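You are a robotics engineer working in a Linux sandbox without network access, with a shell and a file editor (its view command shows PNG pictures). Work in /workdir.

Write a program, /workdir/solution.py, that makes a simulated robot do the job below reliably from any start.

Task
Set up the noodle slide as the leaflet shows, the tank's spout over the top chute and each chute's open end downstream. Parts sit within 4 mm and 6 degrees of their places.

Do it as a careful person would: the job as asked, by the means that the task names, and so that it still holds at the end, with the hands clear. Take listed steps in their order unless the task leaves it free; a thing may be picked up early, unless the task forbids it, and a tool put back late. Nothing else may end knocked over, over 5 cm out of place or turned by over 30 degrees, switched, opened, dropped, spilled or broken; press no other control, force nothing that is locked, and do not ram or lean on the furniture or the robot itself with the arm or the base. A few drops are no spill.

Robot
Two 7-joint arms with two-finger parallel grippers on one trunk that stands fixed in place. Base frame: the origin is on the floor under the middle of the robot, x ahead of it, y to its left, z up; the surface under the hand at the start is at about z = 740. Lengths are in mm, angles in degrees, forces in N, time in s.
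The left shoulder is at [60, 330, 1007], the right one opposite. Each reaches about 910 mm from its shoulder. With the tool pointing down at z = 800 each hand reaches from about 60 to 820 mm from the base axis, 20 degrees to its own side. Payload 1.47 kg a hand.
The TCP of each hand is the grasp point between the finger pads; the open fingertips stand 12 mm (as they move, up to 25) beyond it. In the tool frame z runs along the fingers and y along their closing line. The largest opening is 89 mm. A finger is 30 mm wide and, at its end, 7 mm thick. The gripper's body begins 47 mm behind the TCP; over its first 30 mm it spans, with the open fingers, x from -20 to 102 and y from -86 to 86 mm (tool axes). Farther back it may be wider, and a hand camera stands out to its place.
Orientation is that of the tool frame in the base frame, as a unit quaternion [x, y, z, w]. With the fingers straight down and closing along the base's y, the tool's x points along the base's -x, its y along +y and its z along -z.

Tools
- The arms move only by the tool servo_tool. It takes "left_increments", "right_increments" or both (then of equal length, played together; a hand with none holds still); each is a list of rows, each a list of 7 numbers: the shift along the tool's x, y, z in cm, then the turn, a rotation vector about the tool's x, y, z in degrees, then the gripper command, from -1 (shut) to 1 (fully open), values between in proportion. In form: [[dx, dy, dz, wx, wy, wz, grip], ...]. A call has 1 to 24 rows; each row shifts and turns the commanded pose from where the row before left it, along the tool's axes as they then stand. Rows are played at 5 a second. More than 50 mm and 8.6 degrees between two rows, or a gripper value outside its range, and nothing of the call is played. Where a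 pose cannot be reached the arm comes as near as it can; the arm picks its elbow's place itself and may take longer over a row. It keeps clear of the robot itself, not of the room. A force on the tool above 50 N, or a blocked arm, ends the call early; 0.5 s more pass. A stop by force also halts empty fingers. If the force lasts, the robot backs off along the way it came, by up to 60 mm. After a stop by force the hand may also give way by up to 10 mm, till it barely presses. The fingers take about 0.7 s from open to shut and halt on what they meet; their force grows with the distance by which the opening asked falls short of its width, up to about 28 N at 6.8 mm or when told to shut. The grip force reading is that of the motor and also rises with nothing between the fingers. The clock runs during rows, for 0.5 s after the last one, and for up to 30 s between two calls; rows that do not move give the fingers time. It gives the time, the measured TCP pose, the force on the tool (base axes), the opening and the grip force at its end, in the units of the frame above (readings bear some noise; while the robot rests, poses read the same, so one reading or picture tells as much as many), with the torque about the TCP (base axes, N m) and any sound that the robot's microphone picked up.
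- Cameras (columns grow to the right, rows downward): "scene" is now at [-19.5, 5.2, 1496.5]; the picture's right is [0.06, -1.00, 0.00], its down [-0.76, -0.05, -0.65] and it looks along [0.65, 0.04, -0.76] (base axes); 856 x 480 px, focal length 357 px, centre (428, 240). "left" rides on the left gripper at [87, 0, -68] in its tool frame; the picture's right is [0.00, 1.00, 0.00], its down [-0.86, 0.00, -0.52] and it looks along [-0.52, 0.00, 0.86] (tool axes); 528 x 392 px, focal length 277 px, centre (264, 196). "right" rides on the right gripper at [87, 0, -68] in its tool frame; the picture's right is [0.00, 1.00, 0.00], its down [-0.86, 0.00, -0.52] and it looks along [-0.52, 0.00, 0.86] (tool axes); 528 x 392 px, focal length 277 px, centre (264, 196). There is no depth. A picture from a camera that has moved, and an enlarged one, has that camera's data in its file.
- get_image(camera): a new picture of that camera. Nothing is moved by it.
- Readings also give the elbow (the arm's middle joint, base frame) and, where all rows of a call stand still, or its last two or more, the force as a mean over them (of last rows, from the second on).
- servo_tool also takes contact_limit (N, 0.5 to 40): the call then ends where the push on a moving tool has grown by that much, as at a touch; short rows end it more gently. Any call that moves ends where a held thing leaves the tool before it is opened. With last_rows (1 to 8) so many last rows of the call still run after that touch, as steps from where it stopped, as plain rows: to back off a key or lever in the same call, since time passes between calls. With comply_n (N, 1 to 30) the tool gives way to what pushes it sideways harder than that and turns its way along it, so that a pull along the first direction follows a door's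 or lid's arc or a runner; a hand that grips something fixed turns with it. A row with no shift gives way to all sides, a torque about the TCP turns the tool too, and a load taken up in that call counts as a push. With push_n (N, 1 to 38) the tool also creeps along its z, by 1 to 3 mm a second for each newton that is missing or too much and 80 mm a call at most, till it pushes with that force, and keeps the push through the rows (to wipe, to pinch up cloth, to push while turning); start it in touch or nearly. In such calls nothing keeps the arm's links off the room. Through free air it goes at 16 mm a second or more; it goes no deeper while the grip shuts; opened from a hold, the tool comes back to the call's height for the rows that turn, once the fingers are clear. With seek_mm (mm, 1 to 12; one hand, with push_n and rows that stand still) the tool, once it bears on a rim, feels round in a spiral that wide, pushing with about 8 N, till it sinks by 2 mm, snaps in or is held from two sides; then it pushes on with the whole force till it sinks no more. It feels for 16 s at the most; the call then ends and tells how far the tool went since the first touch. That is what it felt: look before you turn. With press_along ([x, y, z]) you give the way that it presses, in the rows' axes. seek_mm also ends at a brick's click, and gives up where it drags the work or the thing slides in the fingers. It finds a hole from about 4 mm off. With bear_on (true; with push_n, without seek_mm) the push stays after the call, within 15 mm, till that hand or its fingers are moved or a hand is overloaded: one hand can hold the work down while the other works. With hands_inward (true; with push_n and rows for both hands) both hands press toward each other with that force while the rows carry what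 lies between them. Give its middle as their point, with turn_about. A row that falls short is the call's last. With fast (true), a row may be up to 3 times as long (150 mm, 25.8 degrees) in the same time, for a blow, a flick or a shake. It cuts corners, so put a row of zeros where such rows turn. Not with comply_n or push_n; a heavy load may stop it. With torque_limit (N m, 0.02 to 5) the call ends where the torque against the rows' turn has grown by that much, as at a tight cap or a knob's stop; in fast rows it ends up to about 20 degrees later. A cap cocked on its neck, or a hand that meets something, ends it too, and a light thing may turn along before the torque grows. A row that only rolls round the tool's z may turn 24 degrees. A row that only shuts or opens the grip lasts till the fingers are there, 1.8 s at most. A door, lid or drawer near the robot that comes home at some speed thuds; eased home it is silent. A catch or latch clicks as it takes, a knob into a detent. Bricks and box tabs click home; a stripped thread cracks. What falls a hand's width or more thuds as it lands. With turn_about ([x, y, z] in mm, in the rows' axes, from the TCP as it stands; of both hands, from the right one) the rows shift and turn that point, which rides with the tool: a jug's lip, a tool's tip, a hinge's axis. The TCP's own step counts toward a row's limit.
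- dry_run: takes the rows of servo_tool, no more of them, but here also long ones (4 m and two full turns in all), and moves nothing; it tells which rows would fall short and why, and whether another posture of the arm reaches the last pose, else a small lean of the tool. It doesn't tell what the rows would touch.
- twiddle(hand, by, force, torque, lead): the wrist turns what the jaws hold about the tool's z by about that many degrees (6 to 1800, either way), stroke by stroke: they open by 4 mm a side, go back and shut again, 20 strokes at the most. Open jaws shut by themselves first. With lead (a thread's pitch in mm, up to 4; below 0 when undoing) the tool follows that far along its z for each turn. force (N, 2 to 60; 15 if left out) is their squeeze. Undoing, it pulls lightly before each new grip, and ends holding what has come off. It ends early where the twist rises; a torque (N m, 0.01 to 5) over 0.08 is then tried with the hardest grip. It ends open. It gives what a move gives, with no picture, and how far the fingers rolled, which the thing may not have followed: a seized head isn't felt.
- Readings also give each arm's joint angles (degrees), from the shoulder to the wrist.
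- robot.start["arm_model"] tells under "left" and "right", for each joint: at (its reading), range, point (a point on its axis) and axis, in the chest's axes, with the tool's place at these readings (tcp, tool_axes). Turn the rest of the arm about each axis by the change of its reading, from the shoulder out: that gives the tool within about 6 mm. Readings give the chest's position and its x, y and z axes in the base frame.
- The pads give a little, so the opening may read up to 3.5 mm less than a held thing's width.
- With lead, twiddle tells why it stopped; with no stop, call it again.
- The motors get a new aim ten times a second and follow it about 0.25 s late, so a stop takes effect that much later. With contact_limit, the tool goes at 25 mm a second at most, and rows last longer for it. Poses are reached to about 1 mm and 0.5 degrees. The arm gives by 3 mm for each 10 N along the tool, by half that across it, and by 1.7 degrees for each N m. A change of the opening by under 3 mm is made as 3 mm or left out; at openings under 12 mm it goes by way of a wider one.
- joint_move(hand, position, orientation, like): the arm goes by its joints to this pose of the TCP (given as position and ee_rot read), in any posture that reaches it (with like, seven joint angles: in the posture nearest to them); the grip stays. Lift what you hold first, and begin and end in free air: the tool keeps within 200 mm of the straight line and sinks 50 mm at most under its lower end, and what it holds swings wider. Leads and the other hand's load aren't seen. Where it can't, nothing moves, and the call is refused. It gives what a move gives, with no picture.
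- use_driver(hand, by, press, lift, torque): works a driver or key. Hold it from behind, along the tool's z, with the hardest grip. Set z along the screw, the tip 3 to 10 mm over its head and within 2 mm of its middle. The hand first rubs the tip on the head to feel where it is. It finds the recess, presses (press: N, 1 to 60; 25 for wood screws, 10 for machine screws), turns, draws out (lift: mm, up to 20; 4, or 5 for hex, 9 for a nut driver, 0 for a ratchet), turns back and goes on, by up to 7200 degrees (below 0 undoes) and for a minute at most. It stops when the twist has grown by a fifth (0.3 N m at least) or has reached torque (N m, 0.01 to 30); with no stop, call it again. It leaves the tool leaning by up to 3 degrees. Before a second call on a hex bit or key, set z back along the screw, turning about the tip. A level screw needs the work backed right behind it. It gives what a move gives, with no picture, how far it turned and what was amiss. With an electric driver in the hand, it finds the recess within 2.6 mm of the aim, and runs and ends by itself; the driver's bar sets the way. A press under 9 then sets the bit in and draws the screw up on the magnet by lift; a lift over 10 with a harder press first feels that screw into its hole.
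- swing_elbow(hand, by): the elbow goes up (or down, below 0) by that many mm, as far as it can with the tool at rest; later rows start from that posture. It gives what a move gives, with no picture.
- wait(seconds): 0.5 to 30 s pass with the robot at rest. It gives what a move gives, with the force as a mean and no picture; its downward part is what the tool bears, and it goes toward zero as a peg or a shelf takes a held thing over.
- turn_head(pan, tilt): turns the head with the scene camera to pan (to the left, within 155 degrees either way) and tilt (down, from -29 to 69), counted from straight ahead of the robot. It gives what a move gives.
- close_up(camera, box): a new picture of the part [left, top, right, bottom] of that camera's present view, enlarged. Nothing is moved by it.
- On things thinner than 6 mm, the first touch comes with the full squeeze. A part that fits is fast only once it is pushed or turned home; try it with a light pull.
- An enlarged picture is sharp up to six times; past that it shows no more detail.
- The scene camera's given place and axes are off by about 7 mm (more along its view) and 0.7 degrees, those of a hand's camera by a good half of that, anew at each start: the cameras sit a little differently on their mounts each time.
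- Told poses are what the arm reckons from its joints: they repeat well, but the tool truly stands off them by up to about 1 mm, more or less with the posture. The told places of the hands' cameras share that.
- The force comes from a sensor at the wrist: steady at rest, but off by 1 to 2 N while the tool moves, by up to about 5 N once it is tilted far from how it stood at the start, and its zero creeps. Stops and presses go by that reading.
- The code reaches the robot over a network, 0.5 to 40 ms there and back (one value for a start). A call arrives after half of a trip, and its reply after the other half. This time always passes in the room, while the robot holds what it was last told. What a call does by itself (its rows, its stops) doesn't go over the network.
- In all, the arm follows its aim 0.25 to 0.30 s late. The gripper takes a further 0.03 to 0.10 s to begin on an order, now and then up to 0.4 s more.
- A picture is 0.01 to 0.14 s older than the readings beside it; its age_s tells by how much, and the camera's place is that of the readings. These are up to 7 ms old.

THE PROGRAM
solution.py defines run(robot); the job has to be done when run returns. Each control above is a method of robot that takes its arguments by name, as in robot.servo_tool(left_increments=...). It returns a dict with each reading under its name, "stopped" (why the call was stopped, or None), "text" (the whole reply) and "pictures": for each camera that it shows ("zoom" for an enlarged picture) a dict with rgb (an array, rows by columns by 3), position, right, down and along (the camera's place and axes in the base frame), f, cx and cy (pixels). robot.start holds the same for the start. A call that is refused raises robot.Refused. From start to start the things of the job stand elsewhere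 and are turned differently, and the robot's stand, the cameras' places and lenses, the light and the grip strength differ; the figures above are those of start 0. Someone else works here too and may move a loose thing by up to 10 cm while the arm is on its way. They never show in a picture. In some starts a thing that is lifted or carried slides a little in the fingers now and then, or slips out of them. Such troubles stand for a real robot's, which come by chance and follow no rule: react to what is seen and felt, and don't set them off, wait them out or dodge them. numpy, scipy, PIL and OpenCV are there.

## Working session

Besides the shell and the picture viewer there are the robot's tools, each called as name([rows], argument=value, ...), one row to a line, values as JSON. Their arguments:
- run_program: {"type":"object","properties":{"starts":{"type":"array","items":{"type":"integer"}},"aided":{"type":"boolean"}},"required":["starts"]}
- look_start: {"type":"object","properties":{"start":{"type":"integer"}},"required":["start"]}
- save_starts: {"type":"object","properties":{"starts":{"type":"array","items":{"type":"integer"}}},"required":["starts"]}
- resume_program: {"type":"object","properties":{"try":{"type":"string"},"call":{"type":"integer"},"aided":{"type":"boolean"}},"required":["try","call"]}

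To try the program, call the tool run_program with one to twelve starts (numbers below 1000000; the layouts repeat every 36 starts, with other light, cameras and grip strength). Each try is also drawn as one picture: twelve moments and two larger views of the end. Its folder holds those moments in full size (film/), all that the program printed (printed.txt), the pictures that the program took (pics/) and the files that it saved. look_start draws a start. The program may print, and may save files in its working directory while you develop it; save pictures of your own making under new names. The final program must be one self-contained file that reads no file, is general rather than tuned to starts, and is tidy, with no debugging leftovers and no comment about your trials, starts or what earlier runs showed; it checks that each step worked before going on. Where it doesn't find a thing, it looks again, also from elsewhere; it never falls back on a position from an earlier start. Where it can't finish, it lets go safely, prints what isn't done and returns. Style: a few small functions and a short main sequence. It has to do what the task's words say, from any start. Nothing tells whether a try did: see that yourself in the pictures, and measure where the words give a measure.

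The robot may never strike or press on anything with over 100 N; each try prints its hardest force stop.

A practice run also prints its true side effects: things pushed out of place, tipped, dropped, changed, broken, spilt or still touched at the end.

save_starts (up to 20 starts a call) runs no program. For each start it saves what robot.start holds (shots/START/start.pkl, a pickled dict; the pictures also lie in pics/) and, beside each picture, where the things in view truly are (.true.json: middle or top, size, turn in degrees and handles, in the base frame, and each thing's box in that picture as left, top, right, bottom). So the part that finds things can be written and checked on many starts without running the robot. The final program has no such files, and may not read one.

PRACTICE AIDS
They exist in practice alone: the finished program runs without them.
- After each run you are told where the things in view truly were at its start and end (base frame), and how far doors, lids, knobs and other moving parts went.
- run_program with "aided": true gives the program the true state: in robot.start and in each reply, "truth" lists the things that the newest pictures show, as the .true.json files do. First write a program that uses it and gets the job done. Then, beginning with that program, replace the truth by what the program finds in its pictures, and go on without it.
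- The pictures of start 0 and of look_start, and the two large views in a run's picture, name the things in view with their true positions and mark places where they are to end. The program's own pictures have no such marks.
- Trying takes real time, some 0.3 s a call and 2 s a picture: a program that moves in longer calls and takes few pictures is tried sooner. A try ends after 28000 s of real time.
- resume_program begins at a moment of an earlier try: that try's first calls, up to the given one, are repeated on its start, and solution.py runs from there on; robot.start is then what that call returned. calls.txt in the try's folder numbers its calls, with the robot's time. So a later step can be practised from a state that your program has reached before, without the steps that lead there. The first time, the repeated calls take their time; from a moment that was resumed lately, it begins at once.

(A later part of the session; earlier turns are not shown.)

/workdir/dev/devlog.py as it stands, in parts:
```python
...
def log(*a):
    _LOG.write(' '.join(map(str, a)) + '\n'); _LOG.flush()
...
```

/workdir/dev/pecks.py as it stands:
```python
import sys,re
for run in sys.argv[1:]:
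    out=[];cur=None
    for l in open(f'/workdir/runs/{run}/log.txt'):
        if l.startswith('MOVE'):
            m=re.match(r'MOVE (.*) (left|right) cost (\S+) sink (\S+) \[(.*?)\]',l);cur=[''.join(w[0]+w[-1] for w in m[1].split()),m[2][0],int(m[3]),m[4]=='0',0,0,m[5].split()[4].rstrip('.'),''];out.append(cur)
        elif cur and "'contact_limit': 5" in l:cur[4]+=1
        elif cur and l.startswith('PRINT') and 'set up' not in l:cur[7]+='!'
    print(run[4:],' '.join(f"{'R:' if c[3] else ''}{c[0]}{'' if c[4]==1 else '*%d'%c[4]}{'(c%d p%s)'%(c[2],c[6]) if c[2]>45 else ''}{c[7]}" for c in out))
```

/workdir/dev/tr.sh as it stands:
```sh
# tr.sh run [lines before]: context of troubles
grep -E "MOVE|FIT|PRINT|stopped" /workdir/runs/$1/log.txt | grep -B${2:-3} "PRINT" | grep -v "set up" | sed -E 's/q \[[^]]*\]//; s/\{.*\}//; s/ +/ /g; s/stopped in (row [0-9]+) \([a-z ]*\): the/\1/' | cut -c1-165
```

run_program(starts=[15,16,17,18,19,45], aided=true)

```text
start 15: the program ran to its end; ended at 1148 s after 899 calls; force stops 0; side effects: none; picture: runs/014_start15/film.png
truly, at the start (base frame, mm): noodle slide board middle [566.0, 65.0, 754.0], turned -88.0 degrees; short bamboo post middle [809.0, -413.0, 784.0], turned 42.0 degrees; short bamboo post middle [674.0, -428.0, 784.0], turned 51.0 degrees; medium bamboo post middle [637.0, -308.0, 812.0], turned -85.0 degrees; medium bamboo post middle [642.0, -358.0, 812.0], turned -85.0 degrees; long bamboo post middle [682.0, -228.0, 834.0], turned -85.0 degrees; long bamboo post middle [687.0, -278.0, 834.0], turned -85.0 degrees; longest bamboo post middle [692.0, -328.0, 855.0], turned -85.0 degrees; long bamboo chute middle [563.0, 307.0, 766.0], turned -177.0 degrees; short bamboo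 chute middle [501.0, 499.0, 765.0], turned 180.0 degrees; long bamboo chute middle [551.0, 386.0, 766.0], turned -178.0 degrees; catch pail middle [522.0, -245.0, 762.0], turned 105.0 degrees; woven strainer middle [524.0, -487.0, 760.0], turned -1.0 degrees; dipping cup middle [386.0, -241.0, 765.0], turned 177.0 degrees; dipping cup middle [400.0, -120.0, 765.0], turned -2.0 degrees; bamboo water tank middle [762.0, 550.0, 775.0], turned 39.0 degrees
truly, at the end (base frame, mm): noodle slide board middle [566.0, 65.0, 754.0], turned -88.0 degrees; short bamboo post middle [500.0, 92.0, 791.0], turned 81.0 degrees; short bamboo post middle [504.0, -47.0, 791.0], turned 103.0 degrees; medium bamboo post middle [559.0, -72.0, 813.0], turned -78.0 degrees; medium bamboo post middle [623.0, -68.0, 812.0], turned -143.0 degrees; long bamboo post middle [626.0, 126.0, 834.0], turned -80.0 degrees; long bamboo post middle [630.0, -13.0, 834.0], turned 7.0 degrees; longest bamboo post middle [623.0, 217.0, 855.0], turned -54.0 degrees; long bamboo chute middle [529.0, 15.0, 836.0], turned 93.0 degrees; short bamboo chute middle [501.0, 499.0, 765.0], turned 180.0 degrees; long bamboo chute middle [527.0, 122.0, 825.0], turned 86.0 degrees; catch pail middle [514.0, 182.0, 786.0], turned 137.0 degrees; woven strainer middle [514.0, 184.0, 803.0], turned 90.0 degrees; dipping cup middle [571.0, 9.0, 789.0], turned -158.0 degrees; dipping cup middle [568.0, 84.0, 789.0], turned 16.0 degrees; bamboo water tank middle [762.0, 550.0, 775.0], turned 39.0 degrees
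dropped pail
dropped cup
dropped long post
dropped longest post
the long chute did not stay
stopped in row 2 (left hand): the held thing left the tool; the commanded pose is now the measured one
no cup is to be found
Not in place: cup, cup, medium post, long chute, short chute, long chute, tank, lid

start 16: the program ran to its end; ended at 357 s after 244 calls; force stops 0; side effects: none; picture: runs/014_start16/film.png
truly, at the start (base frame, mm): noodle slide board middle [479.0, 82.0, 754.0], turned -99.0 degrees; short bamboo post middle [672.0, 177.0, 784.0], turned -41.0 degrees; short bamboo post middle [713.0, -301.0, 784.0], turned -123.0 degrees; medium bamboo post middle [594.0, -265.0, 812.0], turned -90.0 degrees; medium bamboo post middle [594.0, -315.0, 812.0], turned -90.0 degrees; long bamboo post middle [646.0, -190.0, 834.0], turned -90.0 degrees; long bamboo post middle [646.0, -240.0, 834.0], turned -90.0 degrees; longest bamboo post middle [646.0, -290.0, 855.0], turned -90.0 degrees; long bamboo chute middle [504.0, 361.0, 766.0], turned 180.0 degrees; short bamboo chute middle [443.0, 576.0, 765.0], turned -109.0 degrees; long bamboo chute middle [510.0, 423.0, 766.0], turned 180.0 degrees; catch pail middle [356.0, -408.0, 762.0], turned -92.0 degrees; woven strainer middle [491.0, -337.0, 760.0], turned -96.0 degrees; dipping cup middle [494.0, -211.0, 765.0], turned 126.0 degrees; dipping cup middle [509.0, -463.0, 765.0], turned -33.0 degrees; bamboo water tank middle [569.0, 518.0, 775.0], turned 176.0 degrees
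truly, at the end (base frame, mm): noodle slide board middle [479.0, 82.0, 754.0], turned -99.0 degrees; short bamboo post middle [672.0, 177.0, 784.0], turned -41.0 degrees; short bamboo post middle [713.0, -301.0, 784.0], turned -123.0 degrees; medium bamboo post middle [594.0, -265.0, 812.0], turned -90.0 degrees; medium bamboo post middle [594.0, -315.0, 812.0], turned -90.0 degrees; long bamboo post middle [646.0, -190.0, 834.0], turned -90.0 degrees; long bamboo post middle [646.0, -240.0, 834.0], turned -90.0 degrees; longest bamboo post middle [646.0, -290.0, 855.0], turned -90.0 degrees; long bamboo chute middle [504.0, 361.0, 766.0], turned 180.0 degrees; short bamboo chute middle [443.0, 576.0, 765.0], turned -109.0 degrees; long bamboo chute middle [510.0, 423.0, 766.0], turned 180.0 degrees; catch pail middle [451.0, 207.0, 786.0], turned -26.0 degrees; woven strainer middle [453.0, 208.0, 803.0], turned -13.0 degrees; dipping cup middle [494.0, -211.0, 765.0], turned 126.0 degrees; dipping cup middle [505.0, -485.0, 765.0], turned 179.0 degrees; bamboo water tank middle [569.0, 518.0, 775.0], turned 176.0 degrees
the strainer is not where it was
dropped cup
the cup is not seen in the hand
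the right arm fell short
Not in place: cup, cup, short post, short post, longest post, medium post, medium post, long post, long post, long chute, short chute, long chute, tank, lid

start 17: the program ran to its end; ended at 1096 s after 897 calls; force stops 0; side effects: none; picture: runs/014_start17/film.png
truly, at the start (base frame, mm): noodle slide board middle [614.0, 160.0, 754.0], turned -91.0 degrees; short bamboo post middle [758.0, 3.0, 784.0], turned -96.0 degrees; short bamboo post middle [478.0, -224.0, 784.0], turned -75.0 degrees; medium bamboo post middle [658.0, -196.0, 812.0], turned -77.0 degrees; medium bamboo post middle [669.0, -245.0, 812.0], turned -77.0 degrees; long bamboo post middle [691.0, -111.0, 834.0], turned -77.0 degrees; long bamboo post middle [703.0, -160.0, 834.0], turned -77.0 degrees; longest bamboo post middle [714.0, -208.0, 855.0], turned -77.0 degrees; long bamboo chute middle [792.0, 468.0, 766.0], turned -1.0 degrees; short bamboo chute middle [499.0, 464.0, 765.0], turned 121.0 degrees; long bamboo chute middle [672.0, 646.0, 766.0], turned -28.0 degrees; catch pail middle [465.0, -122.0, 762.0], turned 83.0 degrees; woven strainer middle [554.0, -392.0, 760.0], turned -20.0 degrees; dipping cup middle [420.0, -291.0, 765.0], turned 180.0 degrees; dipping cup middle [449.0, 69.0, 765.0], turned 167.0 degrees; bamboo water tank middle [458.0, 641.0, 775.0], turned 161.0 degrees
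truly, at the end (base frame, mm): noodle slide board middle [614.0, 160.0, 754.0], turned -91.0 degrees; short bamboo post middle [553.0, 191.0, 790.0], turned -52.0 degrees; short bamboo post middle [551.0, 51.0, 790.0], turned -46.0 degrees; medium bamboo post middle [595.0, 25.0, 812.0], turned -78.0 degrees; medium bamboo post middle [665.0, 25.0, 812.0], turned -138.0 degrees; long bamboo post middle [675.0, 79.0, 834.0], turned -144.0 degrees; long bamboo post middle [677.0, 219.0, 834.0], turned -18.0 degrees; longest bamboo post middle [679.0, 309.0, 855.0], turned -65.0 degrees; long bamboo chute middle [677.0, 149.0, 938.0], turned -91.0 degrees; short bamboo chute middle [630.0, 24.0, 894.0], turned 179.0 degrees; long bamboo chute middle [552.0, 122.0, 850.0], turned 89.0 degrees; catch pail middle [569.0, 278.0, 786.0], turned 127.0 degrees; woven strainer middle [570.0, 279.0, 803.0], turned 39.0 degrees; dipping cup middle [616.0, 105.0, 789.0], turned -122.0 degrees; dipping cup middle [616.0, 177.0, 789.0], turned 180.0 degrees; bamboo water tank middle [679.0, 292.0, 989.0], turned -92.0 degrees
dropped long post
the long post does not go into its seat
dropped longest post
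stopped in row 8 (left hand): the force on the tool changed by as much as was asked; the commanded pose now lies on the row's line, as far along as the tool got
dropped lid
The noodle slide is set up.

start 18: the program ran to its end; ended at 822 s after 675 calls; force stops 0; side effects: none; picture: runs/014_start18/film.png
truly, at the start (base frame, mm): noodle slide board middle [595.0, 154.0, 754.0], turned 87.0 degrees; short bamboo post middle [722.0, -149.0, 784.0], turned -58.0 degrees; medium bamboo post middle [587.0, -190.0, 812.0], turned -87.0 degrees; medium bamboo post middle [589.0, -240.0, 812.0], turned -87.0 degrees; long bamboo post middle [635.0, -112.0, 834.0], turned -87.0 degrees; long bamboo post middle [637.0, -162.0, 834.0], turned -87.0 degrees; longest bamboo post middle [640.0, -212.0, 855.0], turned -87.0 degrees; long bamboo chute middle [531.0, 407.0, 766.0], turned -179.0 degrees; short bamboo chute middle [438.0, 623.0, 765.0], turned -98.0 degrees; long bamboo chute middle [558.0, 580.0, 766.0], turned 96.0 degrees; catch pail middle [473.0, -146.0, 762.0], turned -88.0 degrees; woven strainer middle [471.0, -289.0, 760.0], turned -93.0 degrees; dipping cup middle [365.0, -33.0, 765.0], turned 161.0 degrees; dipping cup middle [396.0, 70.0, 765.0], turned -160.0 degrees; bamboo water tank middle [684.0, 569.0, 775.0], turned -119.0 degrees; tank lid middle [356.0, -282.0, 754.0], turned -36.0 degrees
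truly, at the end (base frame, mm): noodle slide board middle [595.0, 154.0, 754.0], turned 87.0 degrees; short bamboo post middle [664.0, 260.0, 790.0], turned 151.0 degrees; medium bamboo post middle [620.0, 287.0, 812.0], turned -70.0 degrees; medium bamboo post middle [549.0, 292.0, 812.0], turned -15.0 degrees; long bamboo post middle [529.0, 98.0, 834.0], turned -106.0 degrees; long bamboo post middle [538.0, 238.0, 834.0], turned -46.0 degrees; longest bamboo post middle [523.0, 8.0, 855.0], turned -61.0 degrees; long bamboo chute middle [534.0, 168.0, 938.0], turned 86.0 degrees; short bamboo chute middle [585.0, 289.0, 894.0], turned -3.0 degrees; long bamboo chute middle [659.0, 190.0, 850.0], turned -93.0 degrees; catch pail middle [635.0, 34.0, 786.0], turned -61.0 degrees; woven strainer middle [636.0, 34.0, 803.0], turned -66.0 degrees; dipping cup middle [597.0, 209.0, 789.0], turned 142.0 degrees; dipping cup middle [592.0, 136.0, 789.0], turned -133.0 degrees; bamboo water tank middle [524.0, 26.0, 989.0], turned 87.0 degrees; tank lid middle [524.0, 8.0, 1031.0], turned -9.0 degrees
dropped medium post
The noodle slide is set up.

start 19: the program ran to its end; ended at 1108 s after 806 calls; force stops 0; side effects: none; picture: runs/014_start19/film.png
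truly, at the start (base frame, mm): noodle slide board middle [582.0, 176.0, 754.0], turned -88.0 degrees; short bamboo post middle [478.0, -189.0, 784.0], turned 173.0 degrees; short bamboo post middle [892.0, -181.0, 784.0], turned 88.0 degrees; medium bamboo post middle [651.0, -162.0, 812.0], turned -89.0 degrees; medium bamboo post middle [652.0, -212.0, 812.0], turned -89.0 degrees; long bamboo post middle [702.0, -86.0, 834.0], turned -89.0 degrees; long bamboo post middle [703.0, -136.0, 834.0], turned -89.0 degrees; longest bamboo post middle [703.0, -186.0, 855.0], turned -89.0 degrees; long bamboo chute middle [634.0, 505.0, 766.0], turned 176.0 degrees; short bamboo chute middle [573.0, 654.0, 765.0], turned 80.0 degrees; long bamboo chute middle [466.0, 658.0, 766.0], turned 90.0 degrees; catch pail middle [516.0, -102.0, 762.0], turned -90.0 degrees; woven strainer middle [578.0, -332.0, 760.0], turned -107.0 degrees; dipping cup middle [414.0, 33.0, 765.0], turned -101.0 degrees; dipping cup middle [411.0, -155.0, 765.0], turned 54.0 degrees; bamboo water tank middle [720.0, 604.0, 775.0], turned 7.0 degrees
truly, at the end (base frame, mm): noodle slide board middle [582.0, 176.0, 754.0], turned -88.0 degrees; short bamboo post middle [519.0, 204.0, 790.0], turned 124.0 degrees; short bamboo post middle [525.0, 64.0, 790.0], turned 121.0 degrees; medium bamboo post middle [570.0, 40.0, 812.0], turned 33.0 degrees; long bamboo post middle [642.0, 238.0, 834.0], turned -41.0 degrees; long bamboo post middle [648.0, 98.0, 834.0], turned -72.0 degrees; longest bamboo post middle [638.0, 328.0, 855.0], turned -42.0 degrees; long bamboo chute middle [522.0, 135.0, 850.0], turned 92.0 degrees; short bamboo chute middle [606.0, 42.0, 894.0], turned -177.0 degrees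; long bamboo chute middle [645.0, 169.0, 938.0], turned -88.0 degrees; catch pail middle [530.0, 293.0, 786.0], turned -57.0 degrees; woven strainer middle [530.0, 292.0, 803.0], turned -44.0 degrees; dipping cup middle [584.0, 194.0, 789.0], turned -68.0 degrees; dipping cup middle [588.0, 121.0, 789.0], turned 87.0 degrees; bamboo water tank middle [639.0, 311.0, 989.0], turned -88.0 degrees; tank lid middle [639.0, 328.0, 1031.0], turned -6.0 degrees
dropped short post
dropped medium post
dropped tank
dropped lid
The noodle slide is set up.

start 45: the program ran to its end; ended at 1100 s after 759 calls; force stops 0; side effects: none; picture: runs/014_start45/film.png
truly, at the start (base frame, mm): noodle slide board middle [666.0, 135.0, 754.0], turned -90.0 degrees; short bamboo post middle [831.0, -179.0, 784.0], turned 2.0 degrees; short bamboo post middle [814.0, -99.0, 784.0], turned 173.0 degrees; medium bamboo post middle [684.0, -216.0, 812.0], turned -90.0 degrees; medium bamboo post middle [684.0, -266.0, 812.0], turned -90.0 degrees; long bamboo post middle [737.0, -141.0, 834.0], turned -90.0 degrees; long bamboo post middle [737.0, -191.0, 834.0], turned -90.0 degrees; longest bamboo post middle [736.0, -241.0, 855.0], turned -90.0 degrees; long bamboo chute middle [650.0, 402.0, 766.0], turned -2.0 degrees; short bamboo chute middle [485.0, 626.0, 765.0], turned 170.0 degrees; long bamboo chute middle [574.0, 486.0, 766.0], turned 178.0 degrees; catch pail middle [582.0, -154.0, 762.0], turned -87.0 degrees; woven strainer middle [712.0, -411.0, 760.0], turned 133.0 degrees; dipping cup middle [472.0, -85.0, 765.0], turned 109.0 degrees; dipping cup middle [525.0, -256.0, 765.0], turned 82.0 degrees; bamboo water tank middle [639.0,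 594.0, 775.0], turned 7.0 degrees
truly, at the end (base frame, mm): noodle slide board middle [666.0, 135.0, 754.0], turned -90.0 degrees; short bamboo post middle [603.0, 25.0, 790.0], turned 15.0 degrees; short bamboo post middle [799.0, -12.0, 752.0], turned -168.0 degrees; medium bamboo post middle [718.0, -1.0, 812.0], turned -91.0 degrees; medium bamboo post middle [648.0, 0.0, 812.0], turned -136.0 degrees; long bamboo post middle [728.0, 195.0, 834.0], turned 65.0 degrees; long bamboo post middle [728.0, 54.0, 834.0], turned -1.0 degrees; longest bamboo post middle [728.0, 284.0, 855.0], turned -30.0 degrees; long bamboo chute middle [650.0, 402.0, 766.0], turned -2.0 degrees; short bamboo chute middle [485.0, 626.0, 765.0], turned 170.0 degrees; long bamboo chute middle [574.0, 486.0, 766.0], turned 178.0 degrees; catch pail middle [618.0, 254.0, 786.0], turned -29.0 degrees; woven strainer middle [619.0, 254.0, 803.0], turned 159.0 degrees; dipping cup middle [668.0, 152.0, 789.0], turned 139.0 degrees; dipping cup middle [668.0, 80.0, 789.0], turned 127.0 degrees; bamboo water tank middle [639.0, 594.0, 775.0], turned 7.0 degrees
dropped pail
dropped strainer
the long post is not where it was
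dropped long post
dropped short post
dropped longest post
no hand can bring the short post to its place
no hand can bring the short post to its place
Not in place: short post, long chute, short chute, long chute, tank, lid
```

```bash
cd /workdir/dev; python3 pecks.py 014_start{15,16,17,18,19,45} | cut -c1-400; cat > cx.sh <<'EOF'
# cx.sh run from to : compact log between calls
awk -v a=$2 -v b=$3 '/^  c[0-9]+ /{n=substr($1,2)+0} n>=a && n<=b' /workdir/runs/$1/log.txt | grep -v "get_image\|close_up\|wait n=0" | sed -E "s/ +/ /g; s/stopped in (row [0-9]+) \([a-z ]*\): the (.{25}).*/\1 \2/; s/ bamboo//g; s/\.0([,)])/\1/g; s/servo //" | { if [ -n "$4" ]; then cat; else sed -E 's/ q \[[^]]*\]//'; fi; } | cut -c1-230
EOF
grep -n "^PRINT\|^MOVE" -A1 ../runs/014_start16/log.txt | grep -v "^--" | cut -c1-70 | tail -14; sh cx.sh 014_start16 160 244 q | tail -42
```

```text
start15 pl*0! pl sr cp*0! cp cp stpt mmpt mmpt lgpt*0! lgpt lgpt ltpt*0! ltpt stpt lgce lgce lgce! lgce*3!!!
start16 pl sr*0! sr cp*0! cp(c88 p62)!!!
start17 pl sr cp cp stpt mmpt mmpt lgpt*0! lgpt stpt(c49 p25) lgpt*9(c51 p38)! lgpt ltpt*0(c57 p55)! ltpt(c70 p55) lgce*0! lgce stce lgce tk ld*0(c92 p38)! R:ld(c87 p-0) ld(c56 p12)
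start18 pl sr cp cp ltpt lgpt mmpt*0! mmpt mmpt lgpt stpt(c55 p25) R:stpt stpt lgce stce lgce tk ld
start19 pl sr cp cp stpt*0! mmpt*0! mmpt ltpt(c47 p38) stpt lgpt lgpt stpt(c160 p-19) mmpt(c159 p-39) lgce stce lgce tk*0! tk ld*0(c66 p12)! ld(c70 p25)
start45 pl*0! pl sr*0! sr cp cp mmpt*2 mmpt*2 lgpt*0(c48 p25)! lgpt*0(c61 p25)! stpt*0! lgpt(c174 p-40) lgpt(c78 p25) stpt*2 ltpt*0(c100 p70)! R:ltpt ltpt!!!
124:MOVE strainer right cost 10 sink 26 [   6.  363. -220.  -21.   -0.
125-  c96 t=152.8 servo n=1 r [230.9, -680.1, 1150.1] q [-78 -16  12 1
197:MOVE cup right cost 4 sink 5 [ -16.  468. -217.    1.   -0.    0.]
198-  c140 t=198.3 servo n=7 r [375.0, 173.3, 1151.2] q [-106  -39  13
228:PRINT dropped cup
229-  c162 t=233.9 servo n=1 r [532.2, -450.9, 891.7] q [-38   9  24 1
278:MOVE cup right cost 88 sink 5 [ -22.  433. -242.  -28.   62.    0.
279-  c210 t=313.6 servo n=1 r [396.3, -2.4, 1058.2] q [-10 -31  46 13
300:PRINT the cup is not seen in the hand
301-  c223 t=331.2 servo n=1 r [461.7, -491.4, 822.4] q [-107  -66  11
337:PRINT the right arm fell short
338-  c243 t=353.5 servo n=9 r [231.9, -679.7, 1149.6] q [-155  -45   
340:PRINT Not in place: cup, cup, short post, short post, longest post
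341-cpu 38.526459811
 c218 t=327.6 n=1 r [461.7, -491.1, 764.7] q [-111 -76 127 159 20 -39 80] F [-0.5, -0.4, 0.2] w 50.8 
 T [('dipping cup', (470, -500, 767), -48, 88)]
 c219 t=329.0 n=4 r [462.1, -490.7, 796.6] q [-109 -70 121 162 17 -38 77] F [-0.3, -0.2, -0.8] w 50.8 
 T [('dipping cup', (470, -500, 799), -48, 88)]
 T [('dipping cup', (470, -500, 798), -48, 88)]
 FIT24 measure_load cup sup 0.06 n36 [1.] d [ 1.8 -0.29 2.94 0.06 0.79 -0.07] at [ 497.1 -531.1 796.8] tilt 94.5 sh [0. 0. 0.]
 FIT25 measure_load cup sup 0.19 n36 [1.] d [ 2.91 0.13 2.75 0.01 7.3 -0.09] at [ 497. -531.6 800.6] tilt 101.0 sh [0. 0. 0.]
 FIT26 measure_load cup sup 0.38 n16 [1.] d [ 2.55 0.05 2.71 -0.01 -4.36 0.07] at [ 496.2 -530.6 803.2] tilt 104.3 sh [0. 0. 0.]
PRINT the cup is not seen in the hand
 c223 t=331.2 n=1 r [461.7, -491.4, 822.4] q [-107 -66 116 164 14 -36 73] F [-0.5, -0.5, -0.7] w 50.8 
 T [('dipping cup', (470, -500, 825), -48, 88)]
 c224 t=334.6 n=14 r [474, -480.2, 821.7] q [-159 -39 132 101 22 83 -22] F [-0.3, -0.2, -0.9] w 50.8 
 T [('dipping cup', (475, -481, 810), -11, 91)]
 c225 t=335.4 n=1 r [473.4, -481.9, 802.1] q [-160 -41 132 102 24 81 -23] F [-0.4, -0.6, -0.8] w 50.8 
 T [('dipping cup', (475, -482, 790), -13, 90)]
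 FIT27 measure_load cup sup 0.00 n36 [1.] d [ 0. -0. 0. 0. 0. -0.] at [ 469.8 -481.2 752.2] tilt 0.4 sh [0. 0. 0.]
 FIT28 measure_load cup sup 0.31 n36 [0.5] d [ 1.98 -0.1 2.32 -0.01 1.71 0.02] at [ 472. -481.7 743.2] tilt 2.1 sh [0. 0. 0.]
 FIT29 measure_load cup sup 0.50 n36 [0.7] d [ 0.82 0.09 0.87 -0.3 10.9 1.32] at [ 479.6 -484.7 748.3] tilt 11.3 sh [0. 0. 0.]
 FIT30 measure_load cup sup 0.75 n12 [0.7] d [ 2.11 -0.02 2.11 -0.01 -8.1 0.11] at [ 484.4 -485.1 747.4] tilt 17.3 sh [0. 0. 0.]
 c229 t=337.4 n=1 r [473.6, -481, 822.2] q [-158 -40 131 101 22 83 -22] F [-0.3, -0.5, -0.9] w 50.8 
 T [('dipping cup', (475, -482, 810), -13, 90)]
 c230 t=338.5 n=3 r [475.9, -481.3, 821.9] q [-167 -56 133 78 23 107 -24] F [-0.3, -0.3, -0.6] w 50.8 
 T [('dipping cup', (474, -481, 810), 41, 90)]
 c231 t=339.3 n=1 r [475.8, -480.8, 801.8] q [-165 -60 130 79 27 106 -26] F [-0.4, -0.4, -1.0] w 50.8 
 T [('dipping cup', (474, -480, 790), 48, 91)]
 T [('dipping cup', (473, -480, 790), 50, 91)]
 FIT31 measure_load cup sup 0.62 n16 [0.5] d [-0.01 -0.04 -0.25 -0.04 -0.84 0.11] at [ 469.6 -479.9 746.4] tilt 0.9 sh [0. 0. 0.]
 c235 t=341.4 n=2 r [475.3, -480.5, 801.3] q [-165 -59 129 80 28 105 -27] F [-0.3, -0.4, -0.7] w 50.8 
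 T [('dipping cup', (473, -480, 789), 24, 91)]
 c236 t=343.0 n=5 r [474.5, -480.4, 791.0] q [-164 -60 129 81 28 104 -26] F [-0.2, -0.4, -0.7] w 50.8 {'contact_limit': 5} 
 T [('dipping cup', (473, -480, 779), 8, 91)]
 c237 t=343.9 n=1 r [474.5, -480.4, 791.0] q [-164 -60 129 81 28 104 -26] F [-0.2, -0.1, -0.1] w 75.6 
 T [('dipping cup', (499, -485, 765), 179, 84)]
 c238 t=346.3 n=5 r [475.1, -480.4, 860.7] q [-163 -55 125 78 25 111 -27] F [-0.2, -0.3, -0.2] w 75.6 
 T [('dipping cup', (505, -485, 765), 179, 84)]
 c241 t=349.6 n=8 r [439.2, -468, 1150.4] q [-174 -52 100 34 28 157 -42] F [-0.1, -0.2, -0.4] w 75.6 
 c242 t=350.3 n=9 r [437.4, -484.4, 1148.8] q [-175 -52 99 35 29 155 -40] F [-0.5, -0.5, -0.2] w 75.6 
PRINT the right arm fell short
 c243 t=353.5 n=9 r [231.9, -679.7, 1149.6] q [-155 -45 54 99 36 107 -35] F [-0.4, -0.4, -0.1] w 75.6 
 c244 t=356.8 joint n=0 r [229.8, -680, 1150.5] q [-64 -15 0 102 0 93 0] F [-0.2, -0.3, -0.1] w 75.6 
PRINT Not in place: cup, cup, short post, short post, longest post, medium post, medium post, long post, long post, long chute, short chute, long chute, tank, lid
cpu 38.526459811
```

```bash
cd /workdir/dev; ls; wc -l p*.py; python3 pecks.py 014_start15; sh tr.sh 014_start15 6 | cut -c1-220 | head -120
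```

```text
D.npy
base0.py
cal0.npy
cx.sh
devlog.py
drophook.py
e.py
ed.py
ex1.py
ex2.py
ex3.py
ex4.py
ex5.py
fv.py
g1.py
g2.py
g3.py
g4.py
g5.py
g6.py
kin0.py
mk.sh
mont.py
moved.py
o1.txt
o2.txt
ov.py
p1_shapes.py
p2_vision.py
p3_arm.py
p4_plan.py
p5_bench.py
p6_job.py
pecks.py
q1.py
slides.py
st.py
t1.py
t10.py
t11.py
t12.py
t13.py
t14.py
t15.py
t16.py
t17.py
t18.py
t19.py
t2.py
t20.py
t21.py
t22.py
t23.py
t24.py
t25.py
t26.py
t27.py
t3.py
t4.py
t5.py
t6.py
t7.py
t8.py
t9.py
things0.pkl
things1.pkl
things2.pkl
things3.pkl
things4.pkl
things5.pkl
things6.pkl
things7.pkl
things8.pkl
things9.pkl
tl.py
tr.sh
vis0.py
  354 p1_shapes.py
  259 p2_vision.py
  215 p3_arm.py
  103 p4_plan.py
  236 p5_bench.py
  256 p6_job.py
    9 pecks.py
 1432 total
start15 pl*0! pl sr cp*0! cp cp stpt mmpt mmpt lgpt*0! lgpt lgpt ltpt*0! ltpt stpt lgce lgce lgce! lgce*3!!!
 FIT0 find_board board sup 0.74 n590 [1. 0. 0.6 1. 1. ] d [-5.28 2.47 7.49 0.38 -1.03 0.02] at [570.9 70.6 747.5] tilt 1.1 sh [0. 0. 0.]
 FIT1 find_board board sup 1.00 n590 [1. 1. 1. 1. 1.] d [ 3.98 0.9 -5.43 -0.25 0.38 0.01] at [574.8 71.4 742.1] tilt 0.7 sh [0. 0. 0.]
MOVE pail right cost 7 sink 5 [ 16. 468. -218. -1. -0. 0.] [514.8 180.5 764. ] cpu 29
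 FIT2 follow_thing pail sup 1.00 n65 [1.] d [-0.32 0.73 0.38 0. 0. 0. ] at [ 521.1 -244.5 740.6] tilt 0.0 sh [0. 0. 0.]
 FIT3 follow_thing pail sup 0.80 n54 [0.7] d [-0.03 0.22 -0.17 0. 0. 0. ] at [ 521.1 -244.3 740.5] tilt 0.0 sh [0. 0. 0.]
 FIT4 measure_load pail sup 0.85 n87 [0.8] d [ 0.03 0.21 -1.21 2.63 -0.34 0.19] at [ 519.8 -241.3 769.5] tilt 3.3 sh [ 0.4 -0.9 0. ]
PRINT dropped pail
--
 c149 t=231.2 servo n=18 r [469.6, 192.1, 838.2] F [0.2, 0.1, -0.1] w 18.0 row 18 force on the tool changed by as much as was asked; the 
 FIT16 transfer strainer sup 0.75 n102 [0.9] d [-2.15 1.68 -2.26 0.49 1.78 -0.01] at [512.5 183.1 783.5] tilt 1.8 sh [ 0.9 -0.5 -0.4]
MOVE cup right cost 1 sink 5 [ 15. 337. -217. -0. -0. 0.] [567.8 82.1 764. ] cpu 32
 FIT17 follow_thing cup sup 1.00 n36 [0.9] d [ 0.12 0.63 -0.05 0. 0. 0. ] at [ 385.3 -240.2 739.9] tilt 0.0 sh [0. 0. 0.]
 FIT18 follow_thing cup sup 1.00 n36 [0.8] d [-0.08 0.15 0.01 0. 0. 0. ] at [ 385.2 -240.1 740. ] tilt 0.0 sh [0. 0. 0.]
 FIT19 measure_load cup sup 0.98 n53 [0.8] d [-0.08 0.71 0.28 -0.19 -1.09 -0.01] at [ 384.4 -241.1 772.2] tilt 1.1 sh [ 0. -0.4 0.2]
PRINT dropped cup
--
 c350 t=445.4 servo n=14 r [552.0, -70.9, 860.7] F [0.3, -0.1, -0.2] w 24.0 row 14 force on the tool changed by as much as was asked; the 
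 FIT49 transfer medium post sup 0.73 n210 [0.9 0.9 0.6] d [-0.49 -0.38 0.1 0.29 0.77 -0.02] at [552.7 -70.9 746.9] tilt 0.4 sh [ 0.5 -0.7 -0.4]
MOVE long post right cost 25 sink 18 [ 9. 630. -103. 51. -0. 0.] [630.6 -14.1 746. ] cpu 46
 FIT50 follow_thing long post sup 0.72 n110 [0.8 1. 0.7] d [-0.61 0.93 -0.06 0. 0. 0. ] at [ 681.4 -228.1 746. ] tilt 0.0 sh [0. 0. 0.]
 FIT51 follow_thing long post sup 0.75 n108 [0.6 1. 0.7] d [ 0.01 0.14 -0.1 0. 0. 0. ] at [ 681.5 -227.9 745.9] tilt 0.0 sh [0. 0. 0.]
 FIT52 measure_load long post sup 0.71 n220 [0.5 0.8 0.7] d [-0.56 0.34 -0.04 -0.1 -0.17 0.02] at [ 681.4 -229.1 777.6] tilt 0.2 sh [ 0.2 -0.8 -0.1]
PRINT dropped long post
--
 FIT63 measure_load long post sup 0.67 n221 [0. 0.7 0.6] d [-0.11 0.85 0.54 0.05 0.11 0.05] at [626.3 125.8 769.6] tilt 0.1 sh [ 1. -0.4 -0.1]
 FIT64 transfer long post sup 0.83 n217 [0.8 1. 0.8] d [-0.72 -0.27 0.26 0.15 -0.05 -0.02] at [626.6 126.2 745.9] tilt 0.1 sh [ 1. -0.6 -0.2]
MOVE longest post right cost 28 sink 18 [ 0. 628. -62. -0. 25. 0.] [623.8 215.8 746. ] cpu 51
 FIT65 follow_thing longest post sup 0.62 n109 [1.] d [-0.37 0.63 0.04 0. 0. 0. ] at [ 690.8 -327.9 746. ] tilt 0.0 sh [0. 0. 0.]
 FIT66 follow_thing longest post sup 0.54 n111 [0. 1. 1.] d [ 0.07 0.17 -0.06 0. 0. 0. ] at [ 690.8 -327.8 746. ] tilt 0.0 sh [0. 0. 0.]
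 FIT67 measure_load longest post sup 0.66 n257 [0.3 1. 1. ] d [-0.86 0.68 -0.36 -0.19 0.5 -0.04] at [ 692.5 -328.5 778.3] tilt 0.7 sh [-0.1 -0.3 1. ]
PRINT dropped longest post
--
 FIT101 measure_load long chute sup 0.52 n126 [0.7] d [-2.74 0.33 -0.06 -0.13 0.13 -0.11] at [505.9 20.9 846.1] tilt 0.3 sh [ 0.9 -0.8 -0.3]
 FIT102 measure_load long chute sup 0.54 n125 [0.7] d [-3.04 0.88 0.1 0.09 0.14 0.1 ] at [505.7 19.7 840.2] tilt 0.2 sh [ 0.8 -0.7 -0.3]
 FIT103 measure_load long chute sup 0.51 n127 [0.7] d [-2.66 0.92 -0.1 -0.04 0.1 -0.01] at [505.7 19.7 840. ] tilt 0.2 sh [ 1.1 -1. -0.3]
 FIT104 measure_load long chute sup 0.52 n124 [0.7] d [-3.44 1.13 0.59 -0.02 0.06 -0.05] at [505.9 19.9 840.9] tilt 0.2 sh [ 0.8 -1.1 -0.2]
 FIT105 measure_load long chute sup 0.50 n127 [0.7] d [-3.4 0.47 -0.49 -0.08 -0.01 -0.02] at [504.9 20. 841.1] tilt 0.2 sh [ 1. -0.8 -0.5]
 FIT106 transfer long chute sup 0.18 n170 [0.6] d [ 1.04 -2.05 0.12 0.68 -0.9 2.71] at [506.8 21.3 820.3] tilt 1.3 sh [ 1. -0.8 -0.6]
PRINT the long chute did not stay
--
 FIT120 measure_load long chute sup 0.49 n132 [0.8] d [-0.47 0.09 1.41 0.18 0.69 0.64] at [505.1 20.8 838.5] tilt 1.4 sh [-0.6 -0.4 -0.1]
 c789 t=914.4 servo n=11 l [509.6, 23.3, 882.4] F [0.4, 0.0, -0.5] w 40.8 row 7 force on the tool changed by as much as was asked; the c 
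 FIT121 measure_load long chute sup 0.60 n132 [0.8] d [ 1.85 0.76 -1.23 1.48 -2.94 0.38] at [507.3 22.6 842. ] tilt 2.9 sh [-0.3 -0.2 0. ]
 FIT122 measure_load long chute sup 0.61 n131 [0.8] d [ 0.35 0.41 0.27 1.26 -1.38 0.35] at [506.3 23.1 840.4] tilt 1.7 sh [-0.2 -0.3 0.2]
 FIT123 measure_load long chute sup 0.88 n131 [1.] d [ 2.3 0.75 -2.92 2.05 -3.4 0.73] at [508.8 23.3 842.8] tilt 4.1 sh [-0.3 -0.3 0. ]
 c808 t=928.0 servo n=2 l [513.4, 28.5, 886.3] F [4.4, -0.7, 0.5] w 12.0 row 2 held thing left the tool; the commanded pose is now the 
PRINT row 2 held thing left the tool; the commanded pose is now the measured one
--
 FIT126 check cup sup 0.31 n108 [0.1] d [-0.33 -0.61 -0. 0. 0. -0. ] at [570.8 7.7 763.6] tilt 0.5 sh [0. 0. 0.]
 FIT127 check cup sup 0.22 n95 [0.] d [-1.27 2.59 -0.01 -0. 0. -0. ] at [567.5 85.6 763.5] tilt 0.6 sh [0. 0. 0.]
 FIT128 check medium post sup 0.22 n428 [0. 0. 0.2] d [-2.24 -1.13 -0.05 -0. -0. -0. ] at [550.5 -72. 746.8] tilt 0.4 sh [0. 0. 0.]
 FIT129 check short post sup 0.68 n154 [1. 0.2] d [-6.17 -0.76 -0.08 0. -0. 0. ] at [496.3 91.3 746.1] tilt 0.3 sh [0. 0. 0.]
 FIT130 check short post sup 0.41 n272 [0.9 0.4] d [ 2.56 -0.48 0. 0. -0. 0. ] at [510.2 -48.4 746.1] tilt 0.3 sh [0. 0. 0.]
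 FIT131 check board sup 0.49 n1183 [1. 0. 0.2 0.9 0. ] d [-0.3 -0.02 -0.01 0. 0. -0.01] at [566. 64. 740.] tilt 0.0 sh [0. 0. 0.]
PRINT no cup is to be found
 FIT132 check strainer sup 0.44 n181 [0.6] d [-3.16 -0.45 0.05 -0. -0. 0. ] at [509.4 182.6 783.6] tilt 1.8 sh [0. 0. 0.]
 FIT133 check short post sup 0.68 n154 [1. 0.2] d [-6.11 -0.78 -0.08 0. -0. 0. ] at [496.4 91.3 746.1] tilt 0.3 sh [0. 0. 0.]
 FIT134 check short post sup 0.42 n272 [0.9 0.4] d [ 2.55 -0.49 0.02 0. -0. 0. ] at [510.2 -48.4 746.1] tilt 0.3 sh [0. 0. 0.]
 FIT135 check long chute sup 0.47 n114 [0.7] d [ 0.04 0.01 0. 0. 0. -0.04] at [522.2 498.8 740. ] tilt 0.0 sh [0. 0. 0.]
PRINT Not in place: cup, cup, medium post, long chute, short chute, long chute, tank, lid
```

```bash
cd /workdir/dev; cat p6_job.py
```

```text
# ---------------------------------------------------------------- choosing the next move

def options(bench, thing, instead_of):
    return {arm: ways(arm, thing, bench.others(instead_of), bench.failures) for arm in bench.arms.values()}


def free_spots(bench, thing, near, lean=np.eye(4)):
    """Poses on the table, among the other things, where the thing could be set down; the nearest first."""
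    hull, room = cv2.convexHull(np.float32(bench.ground)), Room(bench.others(thing))
    points = [p for p in grid(300, 600, 40, (550, 0, TABLE)) if cv2.pointPolygonTest(hull, p[:2].tolist(), True) > 0]
    poses = (frame(p, yaw) @ lean for p in sorted(points, key=lambda p: norm(p[:2] - near[:2]))
             for yaw in range(0, thing.kind.period or 1, 90))
    for pose in poses:
        plan = apply(pose, thinned(thing.kind.skin, 150)) * (1, 1, 0)
        if min(room.distance(plan + (0, 0, TABLE + z), table=False).min() for z in (10, 60)) > 30:
            yield pose


def detours(bench, thing, takes, leaves):
    """Moves to spots on the table from where the thing can go on; a fallen post may first be laid down handily."""
    for pose in islice(free_spots(bench, thing, (400, 0)), 0, 48, 3):
        between = options(bench, Thing(thing.kind, pose), thing)
        move = join(thing, takes, between, pose, 0)
        move.cost += join(thing, between, leaves, pose, 0).cost + 30
        yield move
    if thing.kind in POSTS.values() and tilt(thing.pose) > 30:
        for pose in islice(free_spots(bench, thing, (400, 0), frame((-thing.kind.height / 2, 0, 12), pitch=90)), 0, 24, 3):
            move = join(thing, takes, options(bench, Thing(thing.kind, pose), thing), pose, 0)
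            move.cost += 300
            yield move


def astray(thing):
    return tilt(thing.pose) > 10 or thing.pose[2, 3] > TABLE + 15


def choose(bench, step):
    """The best move for a step: straight to a place or, if no arm can do that well, to a spot on the way."""
    placed = [bench.occupant(place) for place in PLACES]
    open_places = [place for place in step if not bench.occupant(place)]
    takes = {thing: options(bench, thing, thing) for kind in {place.kind for place in open_places}
             for thing in bench.all(kind) if thing not in placed}
    plans = []
    for (number, place), thing in product(enumerate(open_places), takes):
        if thing.kind is place.kind:
            leaves = options(bench, Thing(place.kind, bench.seat(place)), thing)
            move = join(thing, takes[thing], leaves, bench.seat(place), place.sink)
            move.cost += 6 * number
            plans.append((move, leaves))
    if not plans:
        raise Trouble(f"no {open_places[0].kind.name} is to be found")
    plans.sort(key=lambda plan: plan[0].cost - 100 * astray(plan[0].thing))
    best = plans[0][0]
    for thing, leaves in [(move.thing, leaves) for move, leaves in plans if min(move.cost, best.cost) > 100][:2]:
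        best = min([best, *detours(bench, thing, takes[thing], leaves)], key=lambda move: move.cost)
    if not np.isfinite(best.cost):
        raise Trouble(f"no hand can bring the {best.thing.kind.name} to its place")
    return best


# ---------------------------------------------------------------- moving a part

SHADE = 0.35  # how much light may be left under the hand


def follow_thing(bench, arm, thing, freedom, least):
    """Fits a resting thing anew in the hand's picture, where it must show with the least likeness."""
    seen = refit([arm.look(SHADE)], thing, bench.others(thing), resting(thing, freedom))
    doubts = sum(norm(thing.middle - failed[:3, 3]) < 130 for failed in bench.failures)
    if seen.in_sight >= 12 and seen.likeness < least / (1 + doubts):
        bench.things.remove(thing)
        raise Trouble(f"the {thing.kind.name} is not where it was")
    if norm(seen.middle - thing.middle) > 3 * freedom:
        bench.things.remove(thing)
        raise Trouble(f"the {thing.kind.name} has moved")
    if seen.likeness > 0.3:
        thing.pose = seen.pose


def take(bench, move):
    """Takes the thing and lifts it clear."""
    arm, thing, grip = bench.use(move.arm), move.thing, GRIPS[move.thing.kind]
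    hold = inv(thing.pose) @ move.take
    arm.open_to(grip.opening)
    arm.travel(raised(move.take, HOVER), Room(bench.things))
    follow_thing(bench, arm, thing, 6, 0.33)
    arm.move([raised(thing.pose @ hold, 48), thing.pose @ hold], step=10, contact_limit=6)
    follow_thing(bench, arm, thing, 2, 0.15)
    if abs((inv(arm.pose) @ thing.pose @ hold)[1, 3]) > 1:
        arm.move([thing.pose @ hold] * 2, step=5)
    arm.open_to(0)
    if abs(arm.opening - grip.width) > 4.5:
        arm.open_to(grip.opening)
        raise Trouble(f"the fingers did not close on the {thing.kind.name}")
    arm.load, arm.held = thing, inv(arm.pose) @ thing.pose
    arm.move([raised(arm.pose, 32)], step=10)


def both_views(bench, arm, thing):
    """Pictures of the thing by the hand's camera and by the head's."""
    return [arm.look(SHADE), bench.close_up(thing.middle, 1400 if thing.kind.radius > 70 else 1800)]


def fit_load(views, thing, hand, others, anchors):
    """The held thing fitted to the pictures; it may have slid down, or swung between the pads."""
    by_rim = thing.kind in (PAIL, STRAINER)

    def fit(slide, swing, freedom):
        start = Thing(thing.kind, raised(hand, -slide) @ frame(pitch=swing) @ inv(hand) @ thing.pose)
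        return refit(views, start, others, freedom, (6, 4, 3, 2, 1.2), hand, anchors)

    roll = 4 if by_rim else 2.5 if thing.kind in CHUTES else 0.4
    tight = (1.5, 1.5, 2, roll, 2, 1.5) if by_rim else (2, 0.7, 2, roll, 1.5, 0.6)
    seen, slid = fit(0, 0, tight), fit(6, 0, tight)
    seen = slid if slid.likeness > seen.likeness + 0.04 else seen
    for slide, swing in product((3, 13, 24), (0, 7, -7, 15, -15, 25, -25, 38, -38)):
        if seen.likeness > 0.5:
            break
        other = fit(slide, swing, (3, 2, 3, roll, 4, 2) if by_rim else (3, 0.8, 3, roll, 4, 1))
        seen = other if other.likeness > max(seen.likeness + 0.1, 0.4) else seen
    return seen


def measure_load(bench, arm):
    """Finds how the thing now sits in the fingers, and where the hand is over the board."""
    thing, arm.error = arm.load, np.eye(4)
    thing.pose = arm.pose @ arm.held
    views = both_views(bench, arm, thing)
    if not arm.holding:
        raise Trouble(f"the {thing.kind.name} slipped out")
    seen = fit_load(views, thing, arm.pose, bench.others(thing), bench.anchors(thing))
    if seen.likeness < 0.12:
        raise Trouble(f"the {thing.kind.name} is not seen in the hand")
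    arm.error = seen.shift
    thing.pose, arm.held = seen.pose, inv(arm.pose) @ seen.pose


def carry(bench, arm, goal, height):
    """Brings the load to that height over its goal; returns the goal, turned as suits the hand if it is round."""
    thing, others = arm.load, bench.others(arm.load)
    (pose,), (cost,) = ways(arm, Thing(thing.kind, goal), others, held=arm.held)
    if not np.isfinite(cost):
        raise Trouble(f"the {thing.kind.name} cannot be set down as it is held")
    arm.travel(raised(pose, height), Room(others), apply(arm.held, thing.kind.skin), 20)
    return pose @ arm.held


def line_up(bench, arm, goal, height):
    """Holds the load straight over its goal, as the pictures show it."""
    for _ in range(5):
        measure_load(bench, arm)
        shift, turn = misplacement(arm.load, raised(goal, height))
        if shift > 15 or turn > 10:
            goal = carry(bench, arm, goal, height)
            continue
        arm.settle(raised(goal, height))
        if shift < 2 and turn < 1.5:
            break
    return goal


def seat(bench, arm, goal, sink):
    """Lowers the load till it rests at its goal; where it catches on a rim, lifts it and aims a little aside."""
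    thing, goal = arm.load, carry(bench, arm, goal, sink + 12)
    for attempt in range(8):
        goal = line_up(bench, arm, goal, sink + 6)
        aim = frame(apply(frame(yaw=137 * attempt), (0.45 * max(attempt - 1, 0), 0, 0))) @ goal @ inv(arm.held)
        arm.follow([raised(aim, sink + 4), raised(aim, -4)], step=2.2, contact_limit=5)
        if not arm.holding:
            raise Trouble(f"the {thing.kind.name} slipped out")
        thing.pose = arm.pose @ arm.held
        if thing.pose[2, 3] - goal[2, 3] < (sink / 2 or 12):
            return
        arm.move([raised(arm.pose, goal[2, 3] + sink + 6 - thing.pose[2, 3])], step=10)
    raise Trouble(f"the {thing.kind.name} does not go into its seat")


def let_go(arm):
    arm.open_to(GRIPS[arm.load.kind].opening)
    arm.load, arm.error = None, np.eye(4)
    arm.rise()


def transfer(bench, move):
    arm, thing = move.arm, move.thing
    take(bench, move)
    measure_load(bench, arm)
    seat(bench, arm, move.goal, move.sink)
    let_go(arm)
    freedom = (2, 2, 2, 2, 2, 2 * bool(thing.kind.period))
    seen = refit(both_views(bench, arm, thing), thing, bench.others(thing), freedom, (5, 3, 2, 1.2), anchors=bench.anchors(thing))
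    if seen.likeness < 0.3:
        bench.things.remove(thing)
        raise Trouble(f"the {thing.kind.name} did not stay")
    thing.pose = seen.pose


def free_hand(bench, arm):
    """Sets down on the table whatever the hand still holds, and draws the hand up."""
    thing = arm.load
    if thing and arm.holding:
        spots = islice(free_spots(bench, thing, arm.pose[:3, 3]), 60)
        spots = (pose for pose in spots if ways(arm, Thing(thing.kind, pose), bench.others(thing), held=arm.held)[1][0] < 60)
        with suppress(Trouble, StopIteration):
            seat(bench, arm, next(spots), 0)
            return let_go(arm)
    if thing and arm.holding:
        arm.follow([raised(arm.pose, TABLE - arm.pose[2, 3])], step=5, contact_limit=4)
    if thing:
        bench.things.remove(thing)
        return let_go(arm)
    return arm.rise()


# ---------------------------------------------------------------- the job

def next_step(bench):
    return next((step for step in STEPS if not all(map(bench.occupant, step))), None)


def build(bench):
    """Makes move after move in the leaflet's order, looking the table over after a mishap and at the end."""
    bench.survey()
    fruitless, most = 0, 0
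    while next_step(bench) and fruitless < 8:
        move = None
        try:
            move = choose(bench, next_step(bench))
            transfer(bench, move)
            if not next_step(bench):
                bench.survey()
        except (Trouble, bench.robot.Refused) as trouble:
            print(trouble)
            if move:
                bench.failures.append(move.take)
                free_hand(bench, move.arm)
            else:
                fruitless += 3
            bench.survey([move.arm.look()] if move else [])
        placed = len(list(filter(bench.occupant, PLACES)))
        fruitless, most = 0 if placed > most else fruitless + 1, max(most, placed)


def run(robot):
    bench = Bench(robot)
    try:
        bench.get_ready()
        build(bench)
    except (Trouble, robot.Refused) as trouble:
        print(trouble)
    with suppress(Trouble, robot.Refused):
        bench.park()
    undone = [place.kind.name for place in PLACES if not bench.occupant(place)]
    print("Not in place: " + ", ".join(undone) if undone else "The noodle slide is set up.")
```

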